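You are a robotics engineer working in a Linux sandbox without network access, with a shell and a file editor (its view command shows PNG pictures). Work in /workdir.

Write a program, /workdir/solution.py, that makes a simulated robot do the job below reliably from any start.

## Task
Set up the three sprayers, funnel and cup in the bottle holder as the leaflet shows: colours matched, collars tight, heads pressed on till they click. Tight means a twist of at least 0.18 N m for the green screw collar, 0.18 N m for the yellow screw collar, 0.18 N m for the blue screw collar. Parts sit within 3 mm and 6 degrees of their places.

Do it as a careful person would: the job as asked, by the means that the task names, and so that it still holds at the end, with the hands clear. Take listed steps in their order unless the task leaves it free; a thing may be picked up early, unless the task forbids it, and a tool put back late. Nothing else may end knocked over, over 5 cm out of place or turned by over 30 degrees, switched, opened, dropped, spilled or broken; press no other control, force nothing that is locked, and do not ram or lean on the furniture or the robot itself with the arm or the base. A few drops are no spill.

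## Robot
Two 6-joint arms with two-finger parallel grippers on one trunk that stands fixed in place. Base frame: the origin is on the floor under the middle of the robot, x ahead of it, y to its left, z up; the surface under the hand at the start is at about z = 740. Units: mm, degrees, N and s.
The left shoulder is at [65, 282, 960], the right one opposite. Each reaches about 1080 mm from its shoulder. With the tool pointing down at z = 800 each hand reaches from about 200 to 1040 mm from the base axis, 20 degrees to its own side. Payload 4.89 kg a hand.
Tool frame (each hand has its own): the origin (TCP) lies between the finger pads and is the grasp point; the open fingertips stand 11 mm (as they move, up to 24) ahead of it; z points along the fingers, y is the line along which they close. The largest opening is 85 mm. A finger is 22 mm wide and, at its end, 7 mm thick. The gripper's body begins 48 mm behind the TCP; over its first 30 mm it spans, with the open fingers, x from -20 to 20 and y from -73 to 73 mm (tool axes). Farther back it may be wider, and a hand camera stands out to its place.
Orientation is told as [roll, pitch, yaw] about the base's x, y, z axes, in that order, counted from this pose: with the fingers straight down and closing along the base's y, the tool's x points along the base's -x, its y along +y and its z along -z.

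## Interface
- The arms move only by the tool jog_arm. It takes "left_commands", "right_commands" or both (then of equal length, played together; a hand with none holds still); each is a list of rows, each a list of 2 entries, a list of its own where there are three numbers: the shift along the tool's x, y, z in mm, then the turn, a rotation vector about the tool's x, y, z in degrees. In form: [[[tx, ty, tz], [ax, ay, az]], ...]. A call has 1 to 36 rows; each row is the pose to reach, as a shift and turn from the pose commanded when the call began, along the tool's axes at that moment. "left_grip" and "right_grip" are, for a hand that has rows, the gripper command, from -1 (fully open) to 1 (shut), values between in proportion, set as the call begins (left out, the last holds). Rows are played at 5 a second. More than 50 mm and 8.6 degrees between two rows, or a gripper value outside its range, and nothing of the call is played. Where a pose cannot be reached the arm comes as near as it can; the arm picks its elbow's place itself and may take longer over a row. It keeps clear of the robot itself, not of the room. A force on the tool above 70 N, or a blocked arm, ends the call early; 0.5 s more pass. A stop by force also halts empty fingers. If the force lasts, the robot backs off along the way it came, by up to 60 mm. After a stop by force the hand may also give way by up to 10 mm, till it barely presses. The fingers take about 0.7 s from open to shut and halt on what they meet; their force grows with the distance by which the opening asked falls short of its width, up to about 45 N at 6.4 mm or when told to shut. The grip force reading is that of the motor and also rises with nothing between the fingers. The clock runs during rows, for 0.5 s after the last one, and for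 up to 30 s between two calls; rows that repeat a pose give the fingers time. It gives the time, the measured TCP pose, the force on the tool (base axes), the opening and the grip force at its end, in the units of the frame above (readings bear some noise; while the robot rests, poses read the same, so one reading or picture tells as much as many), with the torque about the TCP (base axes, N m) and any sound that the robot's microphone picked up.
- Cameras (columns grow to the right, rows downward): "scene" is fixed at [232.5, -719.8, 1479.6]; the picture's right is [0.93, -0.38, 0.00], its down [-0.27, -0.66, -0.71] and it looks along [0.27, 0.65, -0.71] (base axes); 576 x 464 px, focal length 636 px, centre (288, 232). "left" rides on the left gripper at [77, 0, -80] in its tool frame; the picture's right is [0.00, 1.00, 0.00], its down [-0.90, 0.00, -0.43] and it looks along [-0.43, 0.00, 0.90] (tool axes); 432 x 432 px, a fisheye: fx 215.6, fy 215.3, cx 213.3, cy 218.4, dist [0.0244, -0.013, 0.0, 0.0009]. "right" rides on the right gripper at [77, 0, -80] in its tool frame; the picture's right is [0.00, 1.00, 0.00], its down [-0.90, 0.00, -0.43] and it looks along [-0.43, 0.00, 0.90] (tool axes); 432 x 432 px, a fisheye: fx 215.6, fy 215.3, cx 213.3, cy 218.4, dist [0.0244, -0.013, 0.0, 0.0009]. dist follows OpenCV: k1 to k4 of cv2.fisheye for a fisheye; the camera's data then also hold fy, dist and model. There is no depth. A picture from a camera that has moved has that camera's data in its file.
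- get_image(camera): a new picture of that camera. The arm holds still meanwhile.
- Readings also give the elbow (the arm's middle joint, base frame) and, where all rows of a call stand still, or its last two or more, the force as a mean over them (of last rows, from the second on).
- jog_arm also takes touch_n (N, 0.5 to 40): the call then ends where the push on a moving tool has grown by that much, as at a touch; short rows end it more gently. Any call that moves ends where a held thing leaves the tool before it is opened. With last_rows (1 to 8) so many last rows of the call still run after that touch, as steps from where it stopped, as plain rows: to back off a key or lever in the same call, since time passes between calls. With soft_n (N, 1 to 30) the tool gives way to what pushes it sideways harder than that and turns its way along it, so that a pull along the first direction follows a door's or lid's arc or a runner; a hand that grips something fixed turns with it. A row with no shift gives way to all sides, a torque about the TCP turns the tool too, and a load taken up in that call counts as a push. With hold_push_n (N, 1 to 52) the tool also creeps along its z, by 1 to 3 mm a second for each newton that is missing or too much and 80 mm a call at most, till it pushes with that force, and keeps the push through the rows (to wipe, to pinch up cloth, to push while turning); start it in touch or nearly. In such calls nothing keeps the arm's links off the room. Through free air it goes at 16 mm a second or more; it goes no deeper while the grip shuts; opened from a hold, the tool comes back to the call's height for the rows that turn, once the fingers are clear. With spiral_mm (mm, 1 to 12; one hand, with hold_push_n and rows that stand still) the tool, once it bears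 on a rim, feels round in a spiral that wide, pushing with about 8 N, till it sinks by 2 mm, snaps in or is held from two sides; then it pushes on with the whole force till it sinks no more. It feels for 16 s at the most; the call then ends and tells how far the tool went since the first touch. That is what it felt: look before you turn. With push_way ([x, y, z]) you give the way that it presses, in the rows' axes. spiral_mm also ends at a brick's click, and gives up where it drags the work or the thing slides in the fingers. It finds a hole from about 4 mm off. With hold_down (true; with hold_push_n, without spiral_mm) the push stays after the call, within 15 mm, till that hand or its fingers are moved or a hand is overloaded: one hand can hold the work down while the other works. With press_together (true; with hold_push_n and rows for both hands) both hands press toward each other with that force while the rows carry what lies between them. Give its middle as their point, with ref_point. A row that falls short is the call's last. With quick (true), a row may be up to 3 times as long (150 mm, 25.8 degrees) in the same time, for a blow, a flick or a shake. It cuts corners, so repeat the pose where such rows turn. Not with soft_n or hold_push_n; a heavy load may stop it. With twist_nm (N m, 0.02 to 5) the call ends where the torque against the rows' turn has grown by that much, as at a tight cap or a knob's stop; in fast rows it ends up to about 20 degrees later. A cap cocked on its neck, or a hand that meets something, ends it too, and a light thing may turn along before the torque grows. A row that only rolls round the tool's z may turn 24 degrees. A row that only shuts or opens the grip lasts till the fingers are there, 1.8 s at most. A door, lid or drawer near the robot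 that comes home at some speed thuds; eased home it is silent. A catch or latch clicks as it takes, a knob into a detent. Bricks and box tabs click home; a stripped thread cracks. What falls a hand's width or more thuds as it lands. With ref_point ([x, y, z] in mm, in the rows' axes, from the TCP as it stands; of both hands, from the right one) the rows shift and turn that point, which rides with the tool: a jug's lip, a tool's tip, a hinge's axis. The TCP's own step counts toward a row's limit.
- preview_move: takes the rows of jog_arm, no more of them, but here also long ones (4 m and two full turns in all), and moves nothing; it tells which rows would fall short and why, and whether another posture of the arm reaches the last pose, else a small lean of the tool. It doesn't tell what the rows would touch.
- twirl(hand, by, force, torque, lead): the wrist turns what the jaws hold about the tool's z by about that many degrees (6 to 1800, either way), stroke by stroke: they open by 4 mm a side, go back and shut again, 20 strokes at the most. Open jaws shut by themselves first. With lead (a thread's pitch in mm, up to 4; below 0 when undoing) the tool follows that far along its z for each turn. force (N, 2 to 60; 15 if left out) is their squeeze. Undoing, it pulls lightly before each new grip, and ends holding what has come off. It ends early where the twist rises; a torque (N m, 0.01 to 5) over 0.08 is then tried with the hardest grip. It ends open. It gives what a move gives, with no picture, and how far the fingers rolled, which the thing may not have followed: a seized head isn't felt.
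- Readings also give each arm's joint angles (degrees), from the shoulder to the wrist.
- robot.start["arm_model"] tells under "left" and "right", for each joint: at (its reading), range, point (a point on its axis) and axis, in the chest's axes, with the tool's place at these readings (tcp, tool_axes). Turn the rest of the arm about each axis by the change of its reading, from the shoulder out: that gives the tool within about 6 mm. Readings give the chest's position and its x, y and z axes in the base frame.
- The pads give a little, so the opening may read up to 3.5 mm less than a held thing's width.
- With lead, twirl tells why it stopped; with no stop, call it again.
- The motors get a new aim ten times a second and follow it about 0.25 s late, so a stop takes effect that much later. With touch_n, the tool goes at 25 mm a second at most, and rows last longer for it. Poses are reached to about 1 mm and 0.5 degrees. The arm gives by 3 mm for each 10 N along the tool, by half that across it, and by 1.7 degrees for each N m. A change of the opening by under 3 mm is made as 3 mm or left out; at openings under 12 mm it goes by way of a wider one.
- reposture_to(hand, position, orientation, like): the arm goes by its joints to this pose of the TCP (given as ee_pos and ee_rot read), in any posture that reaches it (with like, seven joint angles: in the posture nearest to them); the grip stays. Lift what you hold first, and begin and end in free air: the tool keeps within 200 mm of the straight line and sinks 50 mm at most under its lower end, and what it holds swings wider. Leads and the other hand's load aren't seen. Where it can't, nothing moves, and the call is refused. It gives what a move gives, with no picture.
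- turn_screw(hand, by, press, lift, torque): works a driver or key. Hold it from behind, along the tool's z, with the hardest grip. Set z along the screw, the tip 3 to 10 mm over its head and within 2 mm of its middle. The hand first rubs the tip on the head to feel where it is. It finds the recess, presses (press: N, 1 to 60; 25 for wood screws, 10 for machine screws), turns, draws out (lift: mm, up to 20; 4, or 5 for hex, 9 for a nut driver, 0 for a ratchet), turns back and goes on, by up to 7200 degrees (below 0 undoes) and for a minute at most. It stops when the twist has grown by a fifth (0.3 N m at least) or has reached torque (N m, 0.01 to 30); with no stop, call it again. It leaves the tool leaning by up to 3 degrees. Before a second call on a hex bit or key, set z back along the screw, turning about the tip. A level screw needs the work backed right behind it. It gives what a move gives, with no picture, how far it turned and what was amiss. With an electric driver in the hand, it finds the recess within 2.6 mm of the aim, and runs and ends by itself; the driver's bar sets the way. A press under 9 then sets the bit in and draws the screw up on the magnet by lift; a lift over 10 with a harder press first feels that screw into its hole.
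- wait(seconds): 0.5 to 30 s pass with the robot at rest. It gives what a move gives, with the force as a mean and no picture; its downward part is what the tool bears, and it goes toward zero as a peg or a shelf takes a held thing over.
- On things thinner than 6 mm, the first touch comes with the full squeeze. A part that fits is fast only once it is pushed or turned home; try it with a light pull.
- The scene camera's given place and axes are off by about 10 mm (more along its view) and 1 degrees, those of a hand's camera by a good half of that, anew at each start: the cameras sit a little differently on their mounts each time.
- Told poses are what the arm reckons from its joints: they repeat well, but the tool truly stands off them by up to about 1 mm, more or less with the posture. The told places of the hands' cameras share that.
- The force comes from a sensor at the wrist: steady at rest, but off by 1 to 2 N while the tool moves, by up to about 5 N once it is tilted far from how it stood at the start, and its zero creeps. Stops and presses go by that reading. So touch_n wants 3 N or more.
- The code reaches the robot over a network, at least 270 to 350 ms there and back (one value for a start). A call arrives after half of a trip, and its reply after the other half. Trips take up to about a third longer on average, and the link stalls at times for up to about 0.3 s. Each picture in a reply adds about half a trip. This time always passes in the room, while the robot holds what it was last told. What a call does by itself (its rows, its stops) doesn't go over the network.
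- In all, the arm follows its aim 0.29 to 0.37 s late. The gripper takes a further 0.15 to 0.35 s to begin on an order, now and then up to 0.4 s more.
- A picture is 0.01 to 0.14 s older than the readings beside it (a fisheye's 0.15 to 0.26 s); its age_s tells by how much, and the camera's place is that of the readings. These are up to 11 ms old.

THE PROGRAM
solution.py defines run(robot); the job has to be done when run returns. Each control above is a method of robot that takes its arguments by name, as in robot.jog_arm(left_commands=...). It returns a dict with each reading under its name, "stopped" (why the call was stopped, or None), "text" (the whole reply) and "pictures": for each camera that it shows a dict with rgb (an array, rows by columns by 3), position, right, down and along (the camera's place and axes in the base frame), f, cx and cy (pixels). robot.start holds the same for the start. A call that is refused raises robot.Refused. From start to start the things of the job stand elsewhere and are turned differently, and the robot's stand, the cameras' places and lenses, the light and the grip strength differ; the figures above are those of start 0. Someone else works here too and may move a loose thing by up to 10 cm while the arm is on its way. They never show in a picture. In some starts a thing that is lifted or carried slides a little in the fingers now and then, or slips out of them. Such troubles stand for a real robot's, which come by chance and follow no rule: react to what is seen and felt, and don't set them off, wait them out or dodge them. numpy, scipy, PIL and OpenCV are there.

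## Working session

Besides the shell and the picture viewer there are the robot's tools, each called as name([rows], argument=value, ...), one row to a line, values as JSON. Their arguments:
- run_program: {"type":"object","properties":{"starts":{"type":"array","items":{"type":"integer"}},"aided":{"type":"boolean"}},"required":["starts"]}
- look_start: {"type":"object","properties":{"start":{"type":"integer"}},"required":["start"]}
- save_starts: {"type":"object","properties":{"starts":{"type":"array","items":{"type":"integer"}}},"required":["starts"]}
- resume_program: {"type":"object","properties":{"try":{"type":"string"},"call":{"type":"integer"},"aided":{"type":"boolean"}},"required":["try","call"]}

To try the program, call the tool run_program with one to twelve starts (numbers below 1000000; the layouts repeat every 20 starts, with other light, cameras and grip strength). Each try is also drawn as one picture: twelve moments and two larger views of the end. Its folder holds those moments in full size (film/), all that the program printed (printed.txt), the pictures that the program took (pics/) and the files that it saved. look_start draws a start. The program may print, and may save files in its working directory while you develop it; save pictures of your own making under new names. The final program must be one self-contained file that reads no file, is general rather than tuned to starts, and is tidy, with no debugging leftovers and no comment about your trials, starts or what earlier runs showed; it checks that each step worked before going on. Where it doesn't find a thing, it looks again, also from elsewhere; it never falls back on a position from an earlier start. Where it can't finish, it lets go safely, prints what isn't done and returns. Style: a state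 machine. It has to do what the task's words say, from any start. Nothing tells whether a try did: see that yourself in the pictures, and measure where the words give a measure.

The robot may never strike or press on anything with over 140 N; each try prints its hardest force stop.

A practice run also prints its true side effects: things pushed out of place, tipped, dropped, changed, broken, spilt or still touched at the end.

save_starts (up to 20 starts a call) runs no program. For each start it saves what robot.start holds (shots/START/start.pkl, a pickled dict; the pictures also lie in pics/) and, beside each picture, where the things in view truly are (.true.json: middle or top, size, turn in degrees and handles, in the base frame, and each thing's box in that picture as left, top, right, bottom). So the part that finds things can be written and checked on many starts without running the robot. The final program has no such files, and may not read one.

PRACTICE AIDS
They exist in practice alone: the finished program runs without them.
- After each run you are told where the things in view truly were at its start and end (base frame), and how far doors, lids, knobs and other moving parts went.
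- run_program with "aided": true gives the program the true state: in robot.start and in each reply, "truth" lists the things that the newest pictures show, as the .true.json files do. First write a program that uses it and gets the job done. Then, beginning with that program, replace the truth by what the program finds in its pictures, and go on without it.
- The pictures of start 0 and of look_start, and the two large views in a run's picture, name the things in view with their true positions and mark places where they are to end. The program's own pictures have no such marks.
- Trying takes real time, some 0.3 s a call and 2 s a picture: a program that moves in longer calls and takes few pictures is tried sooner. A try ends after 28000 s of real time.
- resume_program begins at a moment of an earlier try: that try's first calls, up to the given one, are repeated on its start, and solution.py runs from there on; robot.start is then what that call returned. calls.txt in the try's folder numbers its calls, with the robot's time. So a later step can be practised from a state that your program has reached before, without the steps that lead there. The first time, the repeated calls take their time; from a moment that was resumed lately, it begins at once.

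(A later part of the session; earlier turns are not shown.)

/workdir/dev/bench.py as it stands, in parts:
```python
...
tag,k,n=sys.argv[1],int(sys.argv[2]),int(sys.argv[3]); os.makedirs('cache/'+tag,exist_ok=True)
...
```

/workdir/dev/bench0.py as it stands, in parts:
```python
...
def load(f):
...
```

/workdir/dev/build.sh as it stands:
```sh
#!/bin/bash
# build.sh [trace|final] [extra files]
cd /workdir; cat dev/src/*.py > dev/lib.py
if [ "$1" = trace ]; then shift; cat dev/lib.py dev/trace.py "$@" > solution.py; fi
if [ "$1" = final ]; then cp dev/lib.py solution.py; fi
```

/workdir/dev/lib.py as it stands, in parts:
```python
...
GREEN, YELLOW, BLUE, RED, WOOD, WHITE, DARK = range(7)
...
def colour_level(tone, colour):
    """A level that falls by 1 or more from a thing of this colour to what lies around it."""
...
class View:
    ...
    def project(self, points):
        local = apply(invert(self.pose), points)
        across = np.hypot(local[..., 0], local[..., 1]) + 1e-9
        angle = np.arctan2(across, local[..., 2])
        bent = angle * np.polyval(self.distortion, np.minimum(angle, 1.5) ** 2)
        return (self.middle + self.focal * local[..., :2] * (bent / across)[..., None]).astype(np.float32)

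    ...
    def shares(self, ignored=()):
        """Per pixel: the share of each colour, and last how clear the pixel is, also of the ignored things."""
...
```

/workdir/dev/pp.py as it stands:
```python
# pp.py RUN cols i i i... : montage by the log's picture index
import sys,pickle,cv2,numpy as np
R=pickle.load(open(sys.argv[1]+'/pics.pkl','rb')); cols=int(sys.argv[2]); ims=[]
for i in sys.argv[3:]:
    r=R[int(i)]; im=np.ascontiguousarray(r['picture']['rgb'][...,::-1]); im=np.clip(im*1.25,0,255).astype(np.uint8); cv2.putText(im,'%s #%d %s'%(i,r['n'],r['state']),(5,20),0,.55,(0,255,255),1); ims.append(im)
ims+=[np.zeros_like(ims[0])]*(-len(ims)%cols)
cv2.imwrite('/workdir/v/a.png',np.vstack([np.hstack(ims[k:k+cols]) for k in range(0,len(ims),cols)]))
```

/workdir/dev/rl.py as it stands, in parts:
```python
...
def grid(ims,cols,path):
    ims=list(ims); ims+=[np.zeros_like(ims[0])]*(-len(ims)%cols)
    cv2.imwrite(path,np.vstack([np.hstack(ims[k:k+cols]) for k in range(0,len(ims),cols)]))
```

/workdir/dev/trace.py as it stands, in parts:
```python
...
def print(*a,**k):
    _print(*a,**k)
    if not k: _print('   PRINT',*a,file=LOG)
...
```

```bash
cd /workdir/dev; python pp.py ../runs/026_start10 4 180 181 182 183 184 185 186 187; cat t27.py; sed -n 1,400p src/30_vision.py
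```

```text
# t27.py RUN:n:part ... : plans for a part from a saved state
from rl import *
import os
arms=[Arm(Dummy,'left'),Arm(Dummy,'right')]
def world_at(run,n):
    f='/workdir/dev/cache/clutter_%s.pkl'%run.split('/')[-1]
    V,R,W=load_run(run,n)
    if not os.path.exists(f):
        V0,_,W0=load_run(run); pickle.dump(Clutter(V0[:22],W0.things()),open(f,'wb'))
    W.clutter=pickle.load(open(f,'rb')); return V,R,W
def show(W,part,plan):
    if np.isfinite(plan.cost): print('  ',part.name,'cost %.2f'%plan.cost,plan.arm.side,np.round(plan.hold.middle),round(plan.hold.width),'leans',[round(angle_between((T@plan.grasp)[:3,2],-Z)) for T in (plan.start,plan.goal)],'place %.1f'%plan.place.cost,plan.goal[:3,3].round(),'tilt',round(angle_between(plan.goal[:3,2],Z)),'heading',round(heading(plan.goal[:3,0])),round(heading(plan.goal[:3,2])))
    else: print('   no plan')
if __name__=='__main__':
  for a in sys.argv[1:]:
    run,n,name=a.split(':'); V,R,W=world_at('/workdir/runs/'+run,int(n)); part=[p for p in W.parts if p.name==name][0]; part.tries=1; t=time.time()
    print(a,part.middle.round(),'tilt %.0f'%angle_between(part.pose[:3,2],Z),'x',part.pose[:3,0],'z',part.pose[:3,2],'missing',part.missing,'holder',W.holder.middle.round())
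    p,plan=plan_next(W,arms,[part]); show(W,p,plan); print('   %.0fs'%(time.time()-t),flush=True)


# ---------------------------------------------------------------- cameras

CAMERA_MOUNT = frame((77, 0, -80), np.array([[0, -0.90328, -0.42905], [1, 0, 0], [0, -0.42905, 0.90328]]))
HUES = {GREEN: (205, 24), YELLOW: (279, 11), BLUE: (127, 22), RED: (353, 18), WOOD: (313, 14)}


def ramp(value, low, high):
    return np.clip((value - low) / (high - low), 0, 1)


def log_colour(rgb):
    """Red and blue against green, and brightness, as logarithms."""
    red, green, blue = np.moveaxis(np.log(np.maximum(rgb, 0) + 4.0), -1, 0)
    return np.stack([red - green, blue - green, (red + green + blue) / 3], axis=-1)


def hue_shares(tone):
    """How much each tone, taken against the table's, has each hue (last axis, 0 to 1)."""
    red, blue = tone[..., 0] + 0.02, tone[..., 1] - 0.04
    hue = np.degrees(np.arctan2(blue, red))
    vivid = ramp(np.hypot(red, blue), 0.14, 0.30) * ramp(tone[..., 2], -2.6, -2.1)
    return np.stack([vivid * ramp(np.abs(wrap(hue - middle)), width + 8, width) for middle, width in HUES.values()], -1)


def colour_level(tone, colour):
    """A level that falls by 1 or more from a thing of this colour to what lies around it."""
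    if colour == DARK:
        return -2.0 * tone[..., 2]
    if colour == WHITE:
        return 2.5 * tone[..., 2] - 3.0 * np.hypot(tone[..., 0] + 0.03, tone[..., 1] - 0.08)
    along, across = np.moveaxis(tone[..., :2] @ turn(HUES[colour][0] * Z)[:2, :2], -1, 0)
    return np.clip(6.0 * (along - np.abs(across)), -1.0, None)


@dataclass
class Camera:
    """What has been learnt about one hand's camera."""
    correction: np.ndarray = field(default_factory=frame)
    table_tint: np.ndarray = field(default_factory=lambda: np.zeros(2))
    margin: float = 7.0


class View:
    """One picture from a hand's fisheye camera."""

    def __init__(self, picture, camera, opening):
        self.camera, self.opening = camera, int(round(opening))
        self.rgb = np.ascontiguousarray(picture["rgb"])
        u, _, vt = np.linalg.svd(np.column_stack([picture["right"], picture["down"], picture["along"]]))
        self.told = frame(picture["position"], u @ vt)
        self.tool = self.told @ invert(CAMERA_MOUNT)
        self.focal = np.array([picture["f"], picture["fy"]])
        self.middle = np.array([picture["cx"], picture["cy"]])
        self.distortion = np.append(np.asarray(picture["dist"])[::-1], 1.0)

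    @property
    def pose(self):
        return self.told @ self.camera.correction

    @property
    def eye(self):
        return self.pose[:3, 3]

    def project(self, points):
        local = apply(invert(self.pose), points)
        across = np.hypot(local[..., 0], local[..., 1]) + 1e-9
        angle = np.arctan2(across, local[..., 2])
        bent = angle * np.polyval(self.distortion, np.minimum(angle, 1.5) ** 2)
        return (self.middle + self.focal * local[..., :2] * (bent / across)[..., None]).astype(np.float32)

    def rays(self):
        """The camera-frame ray through every fourth pixel."""
        height, width = self.rgb.shape[:2]
        spot = (np.stack(np.meshgrid(np.arange(1.5, width, 4), np.arange(1.5, height, 4)), -1) - self.middle) / self.focal
        bent = angle = np.linalg.norm(spot, axis=-1, keepdims=True)
        for _ in range(5):
            angle = bent / np.polyval(self.distortion, angle ** 2)
        return np.concatenate([unit(spot) * np.sin(angle), np.cos(angle)], axis=-1)

    def clear(self, things=()):
        """1 where the picture shows the room, 0 on the hand, on these things and outside the lens's circle."""
        mount = CAMERA_MOUNT @ self.camera.correction
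        rays = self.rays.reshape(-1, 3) @ mount[:3, :3].T
        depth, _ = hand_shape(self.opening).cast(mount[:3, 3] + 45 * rays, rays, self.camera.margin)
        clear = np.isinf(depth).reshape(self.rays.shape[:2]) & (self.rays[..., 2] > 0.53)
        clear = cv2.resize(clear.astype(np.float32), self.rgb.shape[1::-1], interpolation=cv2.INTER_LINEAR)
        for pixels in (self.project(apply(thing.pose, thing.shape.skin)) for thing in things):
            if self.in_frame(pixels).any():
                cv2.fillConvexPoly(clear, cv2.convexHull(pixels[self.in_frame(pixels)].astype(np.int32)), 0)
        return clear

    def expected(self, things):
        """Per pixel: how far off the nearest of these things is, and its colour (-1 if there is none)."""
        rays = self.rays.reshape(-1, 3) @ self.pose[:3, :3].T
        depths, colours = np.swapaxes([thing.shape.cast(apply(invert(thing.pose), self.eye), rays @ thing.pose[:3, :3], 1.0)
                                       for thing in things], 0, 1)
        colour = np.where(np.isinf(depths.min(axis=0)), -1, colours[depths.argmin(axis=0), np.arange(len(rays))])
        return [cv2.resize(layer.reshape(self.rays.shape[:2]).astype(np.float32), self.rgb.shape[1::-1],
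                           interpolation=cv2.INTER_NEAREST) for layer in (np.minimum(depths.min(axis=0), 1e4), colour)]

    def in_frame(self, pixels):
        size = np.array(self.rgb.shape[1::-1])
        inside = np.all((pixels > 3) & (pixels < size - 4), axis=-1)
        return inside & (np.linalg.norm((pixels - self.middle) / self.focal, axis=-1) < 1.03)

    def shows(self, point):
        return bool(self.in_frame(self.project(point)) and self.past_hand(point[None])[0])

    def unhidden(self, points, others):
        """Which points lie in the picture, hidden neither by the hand nor by the other things."""
        keep = self.in_frame(self.project(points))
        if keep.any():
            keep[keep] = self.past_hand(points[keep])
        for thing in others:
            keep &= ~thing.blocks(self.eye, points)
        return keep

    def past_hand(self, points):
        """Which points the hand itself does not hide."""
        to_tool = invert(self.tool)
        eye, local = apply(to_tool, self.eye), apply(to_tool, points)
        rays = unit(local - eye)
        depth, _ = hand_shape(self.opening).cast(eye + 45 * rays, rays, self.camera.margin)
        return depth + 45 > np.linalg.norm(local - eye, axis=1)

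    def sample(self, image, pixels):
        return cv2.remap(image, pixels, None, cv2.INTER_LINEAR)

    def image(self):
        return self.rgb.astype(np.float32)

    def table_light(self):
        tone = log_colour(cv2.blur(self.image, (5, 5))[::4, ::4])
        alike = np.linalg.norm(tone[..., :2] - self.camera.table_tint, axis=-1) < 0.05
        light = tone[alike & (tone[..., 2] > 3.8), 2]
        return np.median(light) if len(light) > 50 else np.percentile(tone[..., 2], 85)

    def tone(self, rgb):
        return log_colour(rgb) - np.append(self.camera.table_tint, self.table_light).astype(np.float32)

    def shares(self, ignored=()):
        """Per pixel: the share of each colour, and last how clear the pixel is, also of the ignored things."""
        tone = self.tone(cv2.GaussianBlur(self.image, (0, 0), 0.8))
        hues = hue_shares(tone)
        around = cv2.medianBlur(np.clip(tone[..., 2] * 60 + 190, 0, 255).astype(np.uint8), 41)
        lighter, pale = tone[..., 2] - (around - 190.0) / 60, ramp(np.hypot(tone[..., 0], tone[..., 1] - 0.06), 0.3, 0.15)
        shares = np.dstack([hues, pale * ramp(lighter, -0.2, 0.2), pale * ramp(lighter, -0.1, -0.5), np.ones_like(pale)])
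        return (shares * self.clear(ignored)[..., None]).astype(np.float32)

    def bare(self):
        """1 where the picture shows the plain table."""
        tone = self.tone(cv2.GaussianBlur(self.image, (0, 0), 1.5))
        plain = (np.hypot(tone[..., 0], tone[..., 1]) < 0.06) & (np.hypot(*np.gradient(tone[..., 2])) < 0.025)
        return cv2.erode((plain & (tone[..., 2] > -1.0)) * self.clear(), np.ones((3, 3)))


def table_grid(xs, ys):
    return np.stack(np.meshgrid(xs, ys, [TABLE], indexing="ij"), -1)[:, :, 0]


def learn_table_tint(camera, views):
    """The commonest tint on the table's plane is the table's own, as this camera renders it."""
    grid = table_grid(np.arange(300, 800, 6), np.arange(-450, 450, 6))
    tones = np.vstack([log_colour(view.sample(cv2.blur(view.image, (5, 5)), pixels))[view.sample(view.clear(), pixels) == 1]
                       for view in views if view.camera is camera for pixels in [view.project(grid)]])
    tints = tones[tones[:, 2] > np.percentile(tones[:, 2], 40), :2]
    camera.table_tint = np.median(tints, axis=0)
    for radius in (0.1, 0.05, 0.05):
        camera.table_tint = tints[np.linalg.norm(tints - camera.table_tint, axis=1) < radius].mean(axis=0)


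@dataclass(eq=False)
class Thing:
    name: str
    shape: Shape
    pose: np.ndarray = None
    sides: int = 0
    missing: bool = True

    @property
    def middle(self):
        return apply(self.pose, self.shape.centre)

    def gap(self, points, limit):
        """The least distance of the points from this thing, up to limit."""
        near = points[np.sum((points - self.middle) ** 2, axis=1) < (self.shape.radius + limit) ** 2]
        return min(self.shape.gap(apply(invert(self.pose), near)).min(), limit) if len(near) else limit

    def blocks(self, eye, points):
        """Which points this thing hides from eye."""
        rays, to_here = unit(points - eye), self.middle - eye
        near = np.linalg.norm(np.cross(rays, to_here), axis=1) < self.shape.radius + 1
        if near.any():
            depth, _ = self.shape.cast(apply(invert(self.pose), eye), rays[near] @ self.pose[:3, :3], 0.7)
            near[near] = depth < np.linalg.norm(points[near] - eye, axis=1) - 3
        return near


@dataclass
class Edges:
    """Outline points of a model, and how far out along their normals the picture has an edge."""
    points: np.ndarray
    normals: np.ndarray
    colours: np.ndarray
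    offsets: np.ndarray
    strengths: np.ndarray
    pixel: np.ndarray

    def weights(self, reach):
        miss = self.offsets / self.pixel / max(0.25 * reach, 0.5)
        return self.strengths / (1 + miss ** 2) ** 2 / (0.6 * self.pixel) ** 2

    def slopes(self, pivot):
        """How the offsets follow a shift (mm) and a turn about pivot (degrees)."""
        return np.hstack([self.normals, np.radians(np.cross(self.points - pivot, self.normals))])

    def support(self):
        """About how many of the points lie right on an edge."""
        return np.sum(ramp(self.strengths, 0.05, 0.3) * np.exp(-0.5 * (self.offsets / self.pixel / 0.6) ** 2))

    def hits(self):
        return ramp(self.strengths, 0.05, 0.4) * ramp(np.abs(self.offsets / self.pixel), 1.5, 0.7)


def find_edges(view, shape, pose, reach, others=()):
    """Searches the picture for the shape's outline, up to reach pixels from where it is expected."""
    eye = view.eye
    spacing = np.linalg.norm(apply(pose, shape.centre) - eye) / view.focal[0] * max(1.5, shape.radius / 30)
    points, normals, colours = shape.outline(apply(invert(pose), eye), spacing)
    points, normals = apply(pose, points), normals @ pose[:3, :3].T
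    keep = view.unhidden(points, others)
    points, normals, colours = points[keep], normals[keep], colours[keep]
    pixel = np.linalg.norm(points - eye, axis=1) / view.focal[0]
    if not len(points):
        return Edges(points, normals, colours, pixel, pixel, pixel)

    steps = np.arange(-reach - 2, reach + 2.1, 0.5)
    probes = points[:, None] + normals[:, None] * (pixel[:, None] * steps)[..., None]
    rgb = ndimage.gaussian_filter1d(view.sample(view.image, view.project(probes)), 1.0, axis=1, mode="nearest")
    rows = np.arange(len(points))
    level = np.zeros(rgb.shape[:2])
    for colour in set(colours):
        level[colours == colour] = colour_level(view.tone(rgb[colours == colour]), colour)
    change = np.linalg.norm(rgb[:, 4:-2] - rgb[:, 2:-4], axis=2)
    fitting = np.clip(level[:, :-8] - level[:, 8:], 0, 1)
    peak = (change[:, 1:-1] >= change[:, :-2]) & (change[:, 1:-1] >= change[:, 2:])
    strength = peak * fitting * ramp(change[:, 1:-1], 1.5, 10)
    best = np.argmax(strength * change[:, 1:-1] ** 0.3 * np.exp(-0.5 * (steps[4:-4] / reach) ** 2), axis=1)
    before, at, after = (change[rows, best + k] for k in range(3))
    fine = np.clip(0.5 * (before - after) / np.minimum(before - 2 * at + after, -1e-6), -0.5, 0.5)
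    return Edges(points, normals, colours, (steps[4 + best] + 0.5 * fine) * pixel, strength[rows, best], pixel)


class Tracing:
    """A shape's outline just as one picture shows it; it stands in for the shape where small moves are to be told."""

    def __init__(self, view, shape, pose):
        self.centre, self.radius = shape.centre, shape.radius
        edges = find_edges(view, shape, pose, 3)
        plain = edges.strengths > 0.2
        self.points = apply(invert(pose), edges.points + edges.normals * edges.offsets[:, None])[plain]
        self.normals, self.colours = edges.normals[plain] @ pose[:3, :3], edges.colours[plain]

    def outline(self, eye, spacing):
        return self.points, self.normals, self.colours


def agreement(found):
    """The share of the outline's points that lie on an edge of the right colour."""
    hits = np.concatenate([edges.hits() for edges in found] + [np.zeros(8)])
    return float(hits.mean())


def colour_match(shape, pose, views, others):
    """The share of the shape's visible surface that has the right hue in the views, or none if it is white."""
    matches = [np.zeros(2)]
    for view in views:
        eye = apply(invert(pose), view.eye)
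        rays = unit(shape.core - eye)
        depth, colours = shape.cast(eye, rays)
        points = apply(pose, eye + rays * depth[:, None])
        keep = view.unhidden(points, others)
        if keep.any():
            hues = hue_shares(view.tone(view.sample(view.image, view.project(points[keep])[None])[0]))
            shares = np.column_stack([hues, 1 - hues.max(axis=1), 1 - hues.max(axis=1)])
            matches.append(shares[np.arange(len(shares)), colours[keep]])
    return float(np.concatenate(matches).mean())


def fit_pose(shape, guess, views, spread, reaches, others=(), about=None):
    """Moves a shape onto its edges in the views.

    spread tells how far it may lie off the guess (mm, degrees), along and around the axes of the frame about.
    """
    about = frame(guess[:3, 3]) if about is None else about
    axes, stiffness = about[:3, :3], 1 / np.square(spread)
    pose, off = guess, np.zeros(6)
    for reach in reaches:
        found = [find_edges(view, shape, pose, reach, others) for view in views]
        matrix, pull = np.diag(stiffness), -stiffness * off
        for edges in found:
            slopes = (edges.slopes(apply(about, off[:3])).reshape(-1, 2, 3) @ axes).reshape(-1, 6)
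            weights = edges.weights(reach)
            matrix = matrix + slopes.T @ (slopes * weights[:, None])
            pull = pull + slopes.T @ (weights * edges.offsets)
        off = off + np.linalg.solve(matrix, pull)
        pose = about @ frame(off[:3], turn(off[3:])) @ invert(about) @ guess
    return pose, found


def refine_cameras(views, holder, reach):
    """One step towards the holder's pose and the error of each camera's mount; returns the new pose and the step's size."""
    cameras = list({id(view.camera): view.camera for view in views}.values())
    spread = np.array([100, 100, 0.01, 0.003, 0.003, 30] + [5, 5, 10, 0.7, 0.7, 0.7] * len(cameras))
    errors = [np.append(camera.correction[:3, 3], turn_vector(camera.correction[:3, :3])) for camera in cameras]
    matrix, pull = np.diag(1 / spread ** 2), -np.concatenate([np.zeros(6)] + errors) / spread ** 2
    for view in views:
        edges = find_edges(view, HOLDER, holder, reach)
        slopes = np.zeros((len(edges.points), 1 + len(cameras), 6))
        slopes[:, 0] = edges.slopes(holder[:3, 3])
        own = 1 + [camera is view.camera for camera in cameras].index(True)
        slopes[:, own] = -(edges.slopes(view.eye).reshape(-1, 2, 3) @ view.pose[:3, :3]).reshape(-1, 6)
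        slopes, weights = slopes.reshape(-1, len(spread)), edges.weights(reach)
        matrix += slopes.T @ (slopes * weights[:, None])
        pull += slopes.T @ (weights * edges.offsets)
    steps = np.linalg.solve(matrix, pull).reshape(-1, 6)
    for camera, step in zip(cameras, steps[1:]):
        camera.correction = camera.correction @ frame(step[:3], turn(step[3:]))
    return frame(holder[:3, 3] + steps[0, :3], turn(steps[0, 3:]) @ holder[:3, :3]), np.abs(steps).max()


def fit_cameras(views, holder):
    """Finds the holder's pose and the error of each camera's mount together; returns the pose and each view's fit."""
    for reach in (24, 16, 10, 5, 3, 2):
        for _ in range(15):
            holder, step = refine_cameras(views, holder, reach)
            if step < 0.02 * reach:
                break
    return holder, [agreement([find_edges(view, HOLDER, holder, 2)]) for view in views]
```

View /workdir/v/a.png

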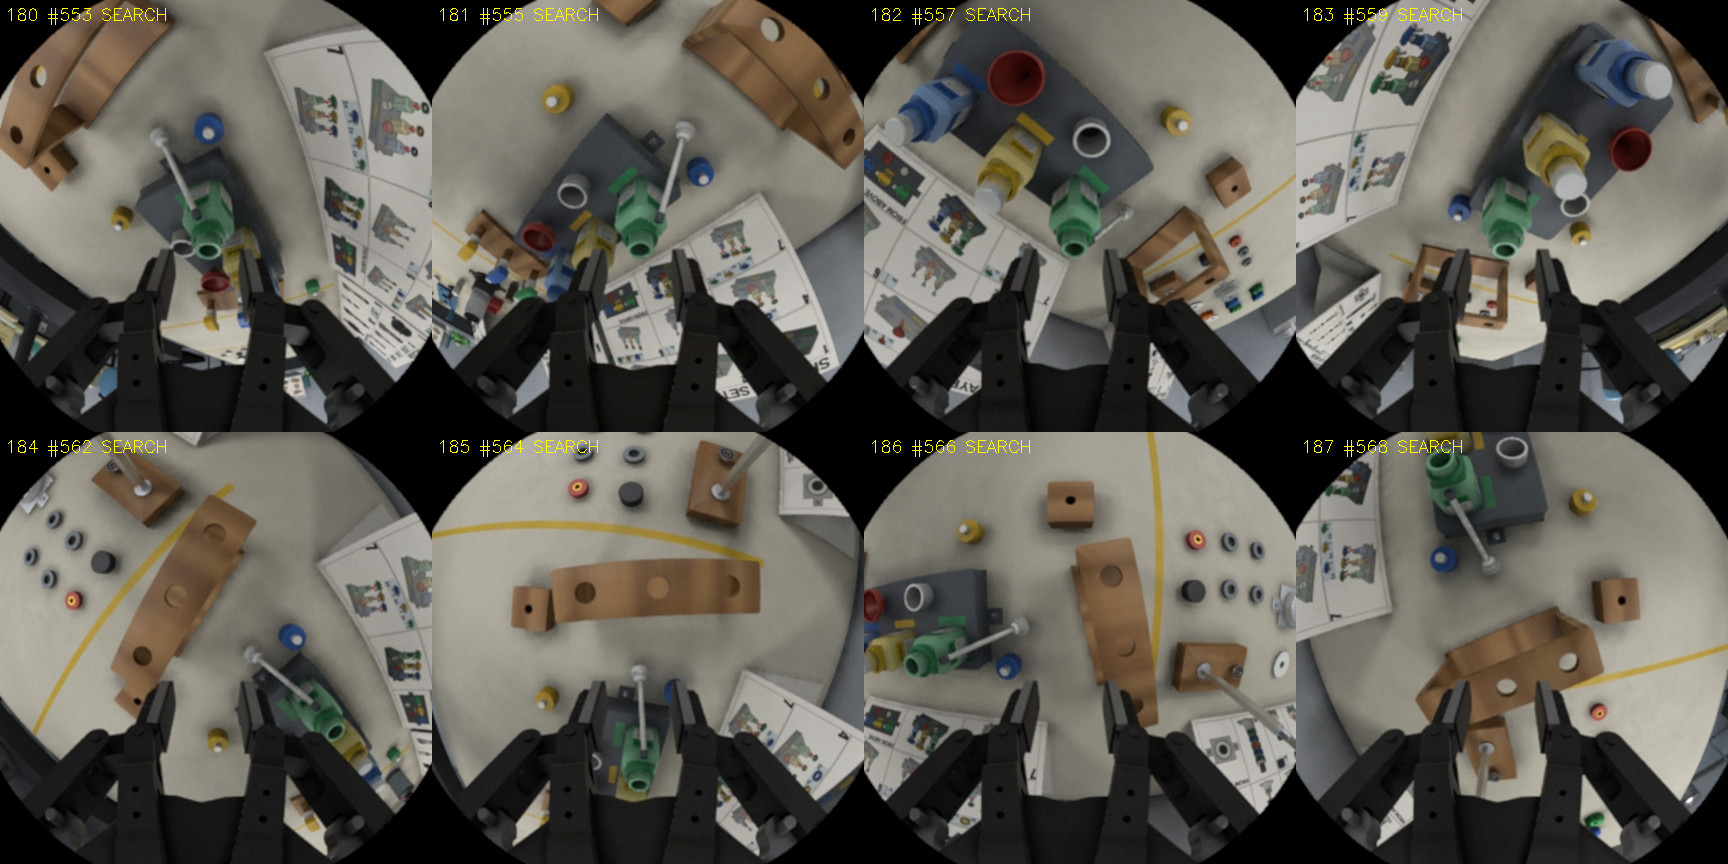

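```bash
cd /workdir/dev; cat bench.py mkbench.py rl.py; ls cache | head -50; ls cache | wc -l
```

```text
# bench.py TAG k n [pattern]: runs take_stock on the k-th n-th of the cases, keeps all matches
from rl import *
import os
tag,k,n=sys.argv[1],int(sys.argv[2]),int(sys.argv[3]); os.makedirs('cache/'+tag,exist_ok=True)
def right(part,pose,C):
    tilt=angle_between(pose[:3,2],Z); lo,hi=(f(apply(pose,part.shape.points),axis=0) for f in (np.min,np.max))
    d=min(np.linalg.norm(apply(pose,part.shape.centre)-C['centre']),np.linalg.norm((lo+hi)/2-C['centre']))
    return d<5.5 and min(abs(tilt-C['tilt']),abs(180-tilt-C['tilt']) if part.kind.name=='neck ring' else 99)<13
def load(f):
    C=pickle.load(open(f,'rb')); W=World(); W0=C['W']; old={t.name:t for t in [W0.holder]+W0.stands+W0.parts}
    W.parts=[p for p in W.parts if p.name in old]
    for t in [W.holder]+W.stands+W.parts:
        t.pose,t.missing=old[t.name].pose,old[t.name].missing
        if t in W.parts: t.done,t.tries=old[t.name].done,old[t.name].tries
    W.pegs,W.leaflets,W.clutter=W0.pegs,W0.leaflets,W0.clutter
    return C,W,[p for p in W.parts if p.name==C['name']][0]
if __name__=='__main__':
  fs=sorted(glob.glob('cache/bench/*.pkl'))
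  if len(sys.argv)>4: fs=[f for f in fs if any(a in f for a in sys.argv[4:])]
  for f in fs[k::n]:
    C,W,part=load(f); t=time.time(); kept=[]; fm=W.fallen_matches
    W.fallen_matches=lambda *a: kept.extend(fm(*a)) or kept
    pose,score=W.take_stock(C['views'],part.middle,part).get(part,(None,0))
    ok=pose is not None and right(part,part.pose if not part.missing else pose,C)
    print(os.path.basename(f)[:-4],C['name'],C['centre'],C['tilt'],len(C['views']),'OK' if ok else 'WRONG','%.2f'%score,'' if ok or pose is None else (apply(pose,part.shape.centre).round().tolist(),round(angle_between(pose[:3,2],Z))),'among' if any(right(part,p,C) for p,_ in kept) else '','%.0fs'%(time.time()-t),flush=True)
    pickle.dump(kept,open('cache/%s/%s'%(tag,os.path.basename(f)),'wb'))
# mkbench.py RUN...: saves each search for a part that is not upright (with truth) as a case
from t27 import *
os.makedirs('cache/bench',exist_ok=True)
for run in sys.argv[1:]:
    R=pickle.load(open(run+'/pics.pkl','rb')); seen=[]
    for i,r in enumerate(R):
        if r['state']!='SEARCH' or (R[i-1]['state']=='SEARCH' and R[i-1]['part']==r['part']): continue
        name=r['part']; idx=[]
        for k in range(i,min(i+8,len(R))):
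            if R[k]['state']!='SEARCH' or R[k]['part']!=name: break
            idx.append(k)
        tn='dip tube' if 'tube' in name else {'funnel':'small red funnel','cup':'dosing cup'}.get(name,name)
        tr=[t for k in idx for t in R[k]['truth'] or [] if t['name']==tn and (tn!='dip tube' or t.get('tilt',0)>5)]
        if not tr: continue
        t=tr[-1]; c=np.array(t['centre'])
        if any(n==name and np.linalg.norm(c-d)<8 for n,d in seen): continue
        seen.append((name,c))
        V,_,W=world_at(run,r['n']); part=[p for p in W.parts if p.name==name]
        if not part or part[0].pose is None: continue
        part=part[0]; part.tries=1; part.missing=True
        if np.linalg.norm((part.middle-c)[:2])>215: continue
        pickle.dump(dict(W=W,name=name,views=[V[k] for k in idx],centre=c,tilt=t.get('tilt',0)),open('cache/bench/%s_%03d.pkl'%(run.split('/')[-1],i),'wb'))
        print(run.split('/')[-1],i,name,c,t.get('tilt'),len(idx),flush=True)
import re,sys,glob,pickle,time; sys.path.insert(0,'/workdir/dev')
from lib import *
np.set_printoptions(precision=2,suppress=True,linewidth=200)
def ps(T): return np.round(T[:3,3],1),np.round(turn_vector(T[:3,:3]),1)
def tname(p): return {'funnel':'small red funnel','cup':'dosing cup'}.get(p.name,'dip tube' if getattr(p,'kind',None) is TUBES else p.name)
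def load_run(d,n=None):
    """views, records, world as of the last saved state at or before call n (the first if None)"""
    R=pickle.load(open(d+'/pics.pkl','rb')); num=lambda f:int(re.findall(r'(\d+)\.pkl',f)[0]); fs=sorted(glob.glob(d+'/state*.pkl'),key=num)
    f=fs[0] if n is None else ([f for f in fs if num(f)<=n]+glob.glob(d+'/gaveup%03d.pkl'%n))[-1]
    S=pickle.load(open(f,'rb')); cams={k:Camera(c,t,2.) for k,(c,t) in S['cams'].items()}
    V=[View(r['picture'],cams[r['side']],r['opening']) for r in R]
    W=World()
    W.parts=[p for p in W.parts if p.name in S['things']]
    for t in [W.holder]+W.stands+W.parts:
        t.pose,t.missing,done=S['things'][t.name]
        if done is not None: t.done=done
    W.leaflets=[Thing('leaflet',LEAFLET,p,missing=False) for p in S['leaflets']]
    W.note_pegs()
    if 'pegs' in S: W.pegs=[Thing('peg',PEG,p,missing=False) for p in S['pegs']]
    return V,R,W
class Dummy:
    start={h+'_'+k:v for h in('left','right') for k,v in(('ee_pos',[450,450*(1 if h=='left' else -1),1100]),('ee_rot',[0,0,0]),('opening',85))}
def draw(v,items,scale=2,centre=None,half=None):
    im=cv2.resize(v.rgb[...,::-1],None,fx=scale,fy=scale,interpolation=cv2.INTER_CUBIC)
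    for shape,pose,*col in items:
        pts,_,_=shape.outline(apply(invert(pose),v.eye),2.0)
        for q in v.project(apply(pose,pts)): cv2.circle(im,tuple(np.round((q+.5)*scale-.5).astype(int).tolist()),0,col[0] if col else (255,0,255),-1)
    if centre is not None:
        c=(v.project(np.array(centre,float))*scale).round().astype(int); h=half*scale
        im=cv2.copyMakeBorder(im,h,h,h,h,cv2.BORDER_CONSTANT); c=np.clip(c,0,432*scale); im=im[c[1]:c[1]+2*h,c[0]:c[0]+2*h]
    return im
def grid(ims,cols,path):
    ims=list(ims); ims+=[np.zeros_like(ims[0])]*(-len(ims)%cols)
    cv2.imwrite(path,np.vstack([np.hstack(ims[k:k+cols]) for k in range(0,len(ims),cols)]))
A
bench
cal20.pkl
cal21.pkl
cal22.pkl
cal23.pkl
cal24.pkl
cal25.pkl
cal26.pkl
cal27.pkl
cal28.pkl
cal29.pkl
cal30.pkl
cal31.pkl
cal32.pkl
cal33.pkl
cal34.pkl
cal35.pkl
cal36.pkl
cal37.pkl
cal38.pkl
cal39.pkl
case_014_start11_green_screw_collar.pkl
case_014_start11_yellow_dip_tube.pkl
case_014_start7_blue_dip_tube.pkl
case_014_start7_green_screw_collar.pkl
case_014_start7_yellow_dip_tube.pkl
case_014_start8_green_dip_tube.pkl
case_018_start1_yellow_bottle.pkl
case_021_start10_funnel.pkl
case_021_start11_green_dip_tube.pkl
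case_021_start12_green_dip_tube.pkl
case_021_start14_green_dip_tube.pkl
case_021_start17_blue_neck_ring.pkl
case_021_start3_blue_spray_head.pkl
case_021_start4_blue_neck_ring.pkl
case_021_start4_blue_screw_collar.pkl
case_021_start7_yellow_dip_tube.pkl
clutter_018_start0.pkl
clutter_018_start1.pkl
clutter_018_start13.pkl
clutter_018_start15.pkl
clutter_018_start2.pkl
clutter_018_start5.pkl
clutter_018_start6.pkl
clutter_018_start9.pkl
clutter_021_start10.pkl
clutter_021_start11.pkl
clutter_021_start12.pkl
clutter_021_start14.pkl
109
```

```bash
cd /workdir/dev; export OMP_NUM_THREADS=1; bash build.sh; ls cache/bench | wc -l; (python mkbench.py ../runs/026_start{10,11,12,14,16} > /tmp/mb1.txt 2>&1 & python mkbench.py ../runs/026_start{17,3,4,7,8} ../runs/024_start* > /tmp/mb2.txt 2>&1; wait); cat /tmp/mb1.txt /tmp/mb2.txt | grep -c .; cat > /tmp/ls.py <<'E'
from rl import *
import os
for f in sorted(glob.glob('/workdir/dev/cache/bench/*.pkl')):
    C=pickle.load(open(f,'rb'))
    if 'tube' in C['name'] or C['name']=='cup': print(os.path.basename(f)[:-4],C['name'],C['centre'],C['tilt'],len(C['views']))
E
PYTHONPATH=$PYTHONPATH:/workdir/dev python /tmp/ls.py
```

```text
120
75
018_start0_102 blue dip tube [ 752. -167.  748.] 86 8
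018_start0_122 blue dip tube [ 430. -121.  748.] 86 4
018_start15_027 cup [440. -12. 768.] 0 8
018_start2_082 blue dip tube [769. -45. 748.] 86 8
018_start2_094 blue dip tube [ 409. -300.  748.] 86 4
021_start11_066 green dip tube [660. 247. 749.] 87 8
021_start12_070 green dip tube [592. 176. 748.] 86 8
021_start12_327 yellow dip tube [830. -24. 748.] 86 8
021_start12_339 yellow dip tube [ 429. -193.  748.] 86 8
021_start14_060 yellow dip tube [780.  43. 748.] 86 8
021_start14_111 yellow dip tube [410. 281. 748.] 86 8
021_start14_125 green dip tube [755.  32. 748.] 86 8
021_start3_118 blue dip tube [765. 130. 748.] 86 8
021_start3_130 blue dip tube [409.  60. 748.] 86 8
021_start4_196 blue dip tube [638. -65. 798.] 97 8
021_start7_026 cup [ 452. -268.  768.] 0 8
021_start7_068 yellow dip tube [810. 191. 748.] 86 8
021_start7_126 blue dip tube [853.   3. 748.] 86 8
021_start7_138 blue dip tube [ 411. -181.  748.] 86 8
024_start11_027 cup [ 586. -367.  768.] 0 4
024_start7_069 green dip tube [671. 256. 748.] 86 8
024_start7_085 green dip tube [470.  41. 748.] 86 8
024_start7_097 green dip tube [774. 154. 779.] 119 8
024_start7_157 green dip tube [790. 113. 771.] 109 8
026_start10_062 green dip tube [690. 175. 769.] 65 8
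026_start10_076 blue dip tube [690. 175. 769.] 65 8
026_start10_092 green dip tube [410.  79. 748.] 86 8
026_start10_117 green dip tube [683. 262. 752.] 90 8
026_start10_129 green dip tube [411. 120. 748.] 86 8
026_start10_180 green dip tube [673. 146. 795.] 143 8
026_start17_021 cup [ 598. -216.  768.] 0 8
026_start17_069 yellow dip tube [849. 109. 748.] 86 8
026_start17_089 yellow dip tube [430. 237. 748.] 86 8
026_start4_066 green dip tube [691. 224. 769.] 65 8
026_start4_086 green dip tube [670. 240. 748.] 86 8
026_start7_109 blue dip tube [787.  13. 774.] 113 8
026_start7_143 green dip tube [845. 231. 748.] 86 8
026_start7_153 green dip tube [596.  73. 748.] 86 8
026_start7_165 green dip tube [471.  41. 748.] 86 8
026_start7_177 green dip tube [787.  13. 774.] 113 8
026_start7_189 blue dip tube [529. 101. 748.] 86 8
```

```bash
cd /workdir/dev; export OMP_NUM_THREADS=1; cp -r src /tmp/src_ctx9_start; CASES="026_start10_180 026_start10_062 026_start4_066 026_start7_109 024_start7_097 024_start7_157 021_start4_196 026_start10_117 026_start10_129 026_start10_092"; (python bench.py B 0 2 $CASES > /tmp/b0.txt 2>&1 & python bench.py B 1 2 $CASES > /tmp/b1.txt 2>&1; wait); cat /tmp/b0.txt /tmp/b1.txt; python pp.py ../runs/026_start10 4 129 130 131 132 133 134 135 136
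```

```text
021_start4_196 blue dip tube [638. -65. 798.] 97 8 WRONG 0.18 ([662.0, -50.0, 809.0], 65)  26s
024_start7_157 green dip tube [790. 113. 771.] 109 8 WRONG 0.27 ([854.0, 299.0, 748.0], 86)  28s
026_start10_092 green dip tube [410.  79. 748.] 86 8 OK 0.54  among 24s
026_start10_129 green dip tube [411. 120. 748.] 86 8 OK 0.52  among 26s
026_start4_066 green dip tube [691. 224. 769.] 65 8 OK 0.80  among 29s
024_start7_097 green dip tube [774. 154. 779.] 119 8 WRONG 0.23 ([767.0, 175.0, 748.0], 85)  29s
026_start10_062 green dip tube [690. 175. 769.] 65 8 OK 0.68  among 27s
026_start10_117 green dip tube [683. 262. 752.] 90 8 WRONG 0.17 ([637.0, 249.0, 748.0], 86)  25s
026_start10_180 green dip tube [673. 146. 795.] 143 8 WRONG 0.26 ([711.0, -82.0, 839.0], 18)  27s
026_start7_109 blue dip tube [787.  13. 774.] 113 8 WRONG 0.17 ([833.0, -224.0, 748.0], 86)  29s
```

```bash
cd /workdir/dev; export OMP_NUM_THREADS=1; cat > /tmp/th.py <<'E'
from bench import *
ims=[]
for name in sys.argv[1:]:
    C,W,part=load('/workdir/dev/cache/bench/%s.pkl'%name)
    for v in C['views'][1:3]:
        tone=v.tone(cv2.GaussianBlur(v.image,(0,0),0.8)); lev=colour_level(tone,WHITE).astype(np.float32)
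        th=cv2.morphologyEx(lev,cv2.MORPH_TOPHAT,cv2.getStructuringElement(cv2.MORPH_ELLIPSE,(11,11)))
        c=v.project(C['centre']).round().astype(int); h=80
        def crop(im):
            im=cv2.copyMakeBorder(im,h,h,h,h,cv2.BORDER_CONSTANT); k=np.clip(c,0,431); return cv2.resize(im[k[1]:k[1]+2*h,k[0]:k[0]+2*h],None,fx=1.7,fy=1.7)
        g=lambda a:cv2.cvtColor(np.clip(a*255,0,255).astype(np.uint8),cv2.COLOR_GRAY2BGR)
        ims+=[crop(v.rgb[...,::-1].copy()),crop(g(v.shares()[...,WHITE])),crop(g(th/0.8))]
grid(ims,6,'/workdir/v/a.png')
E
PYTHONPATH=$PYTHONPATH:/workdir/dev python /tmp/th.py 026_start10_180 026_start7_109 024_start7_097 026_start10_117 026_start10_129
```

```text
Traceback (most recent call last):
  File "/tmp/th.py", line 1, in <module>
    from bench import *
  File "/workdir/dev/bench.py", line 4, in <module>
    tag,k,n=sys.argv[1],int(sys.argv[2]),int(sys.argv[3]); os.makedirs('cache/'+tag,exist_ok=True)
                        ~~~^^^^^^^^^^^^^
ValueError: invalid literal for int() with base 10: '026_start7_109'
```

View /workdir/v/a.png

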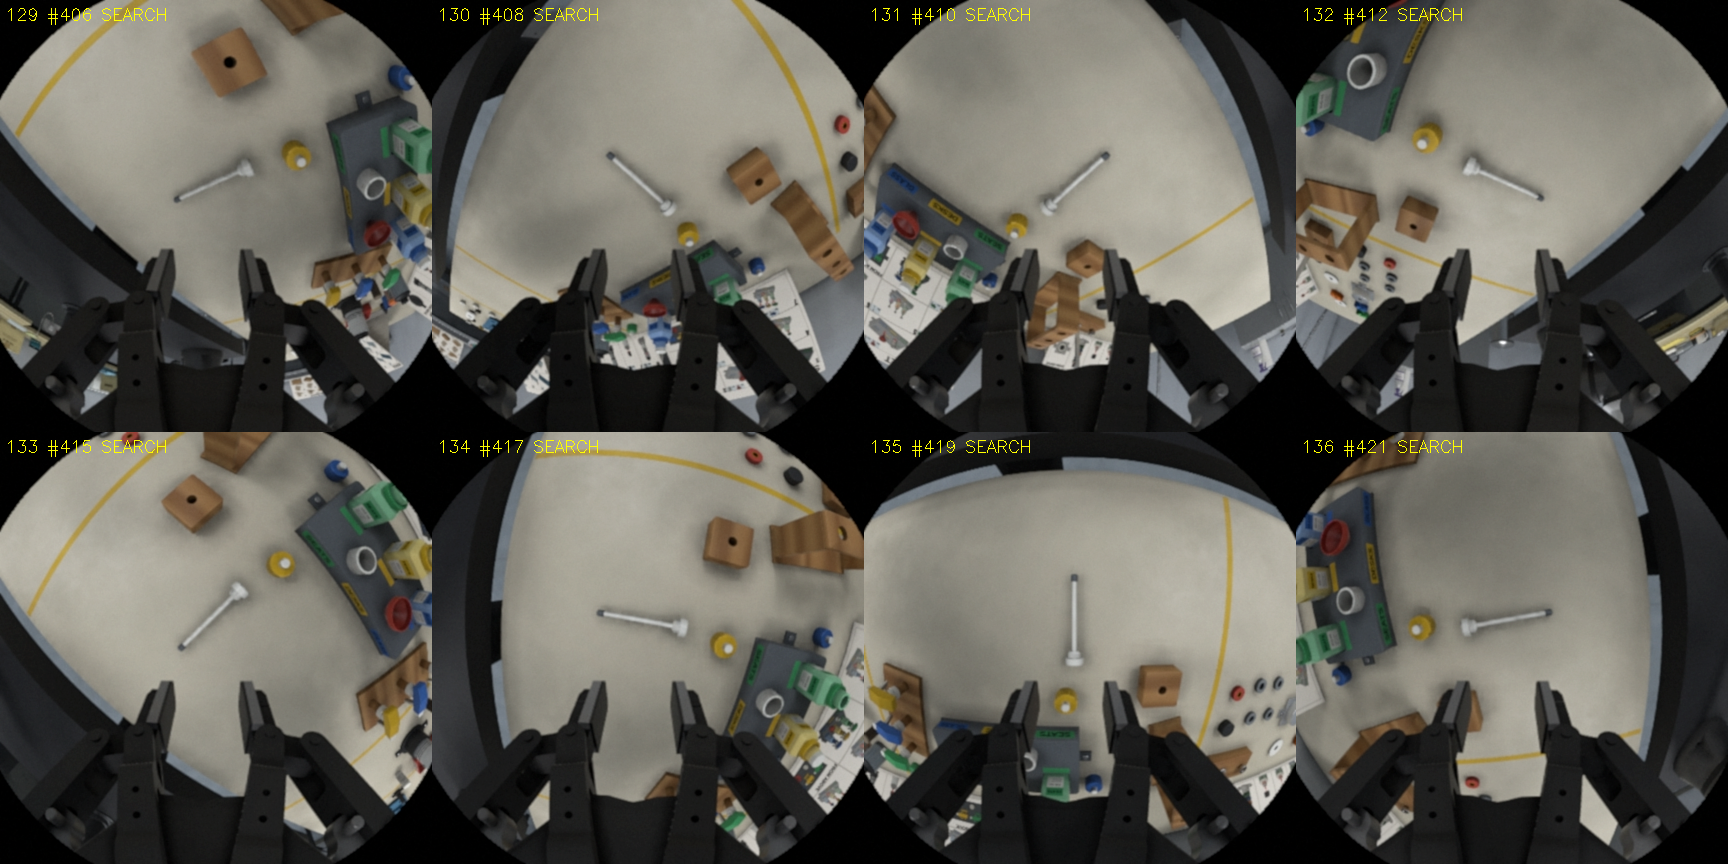

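```bash
cd /workdir/dev; export OMP_NUM_THREADS=1; sed -i "s/^tag,k,n=sys.argv.*$/if __name__=='__main__': tag,k,n=sys.argv[1],int(sys.argv[2]),int(sys.argv[3]); os.makedirs('cache\/'+tag,exist_ok=True)/" bench.py; PYTHONPATH=$PYTHONPATH:/workdir/dev python /tmp/th.py 026_start10_180 026_start7_109 024_start7_097 026_start10_117 026_start10_129
```

```text
(no output)
```

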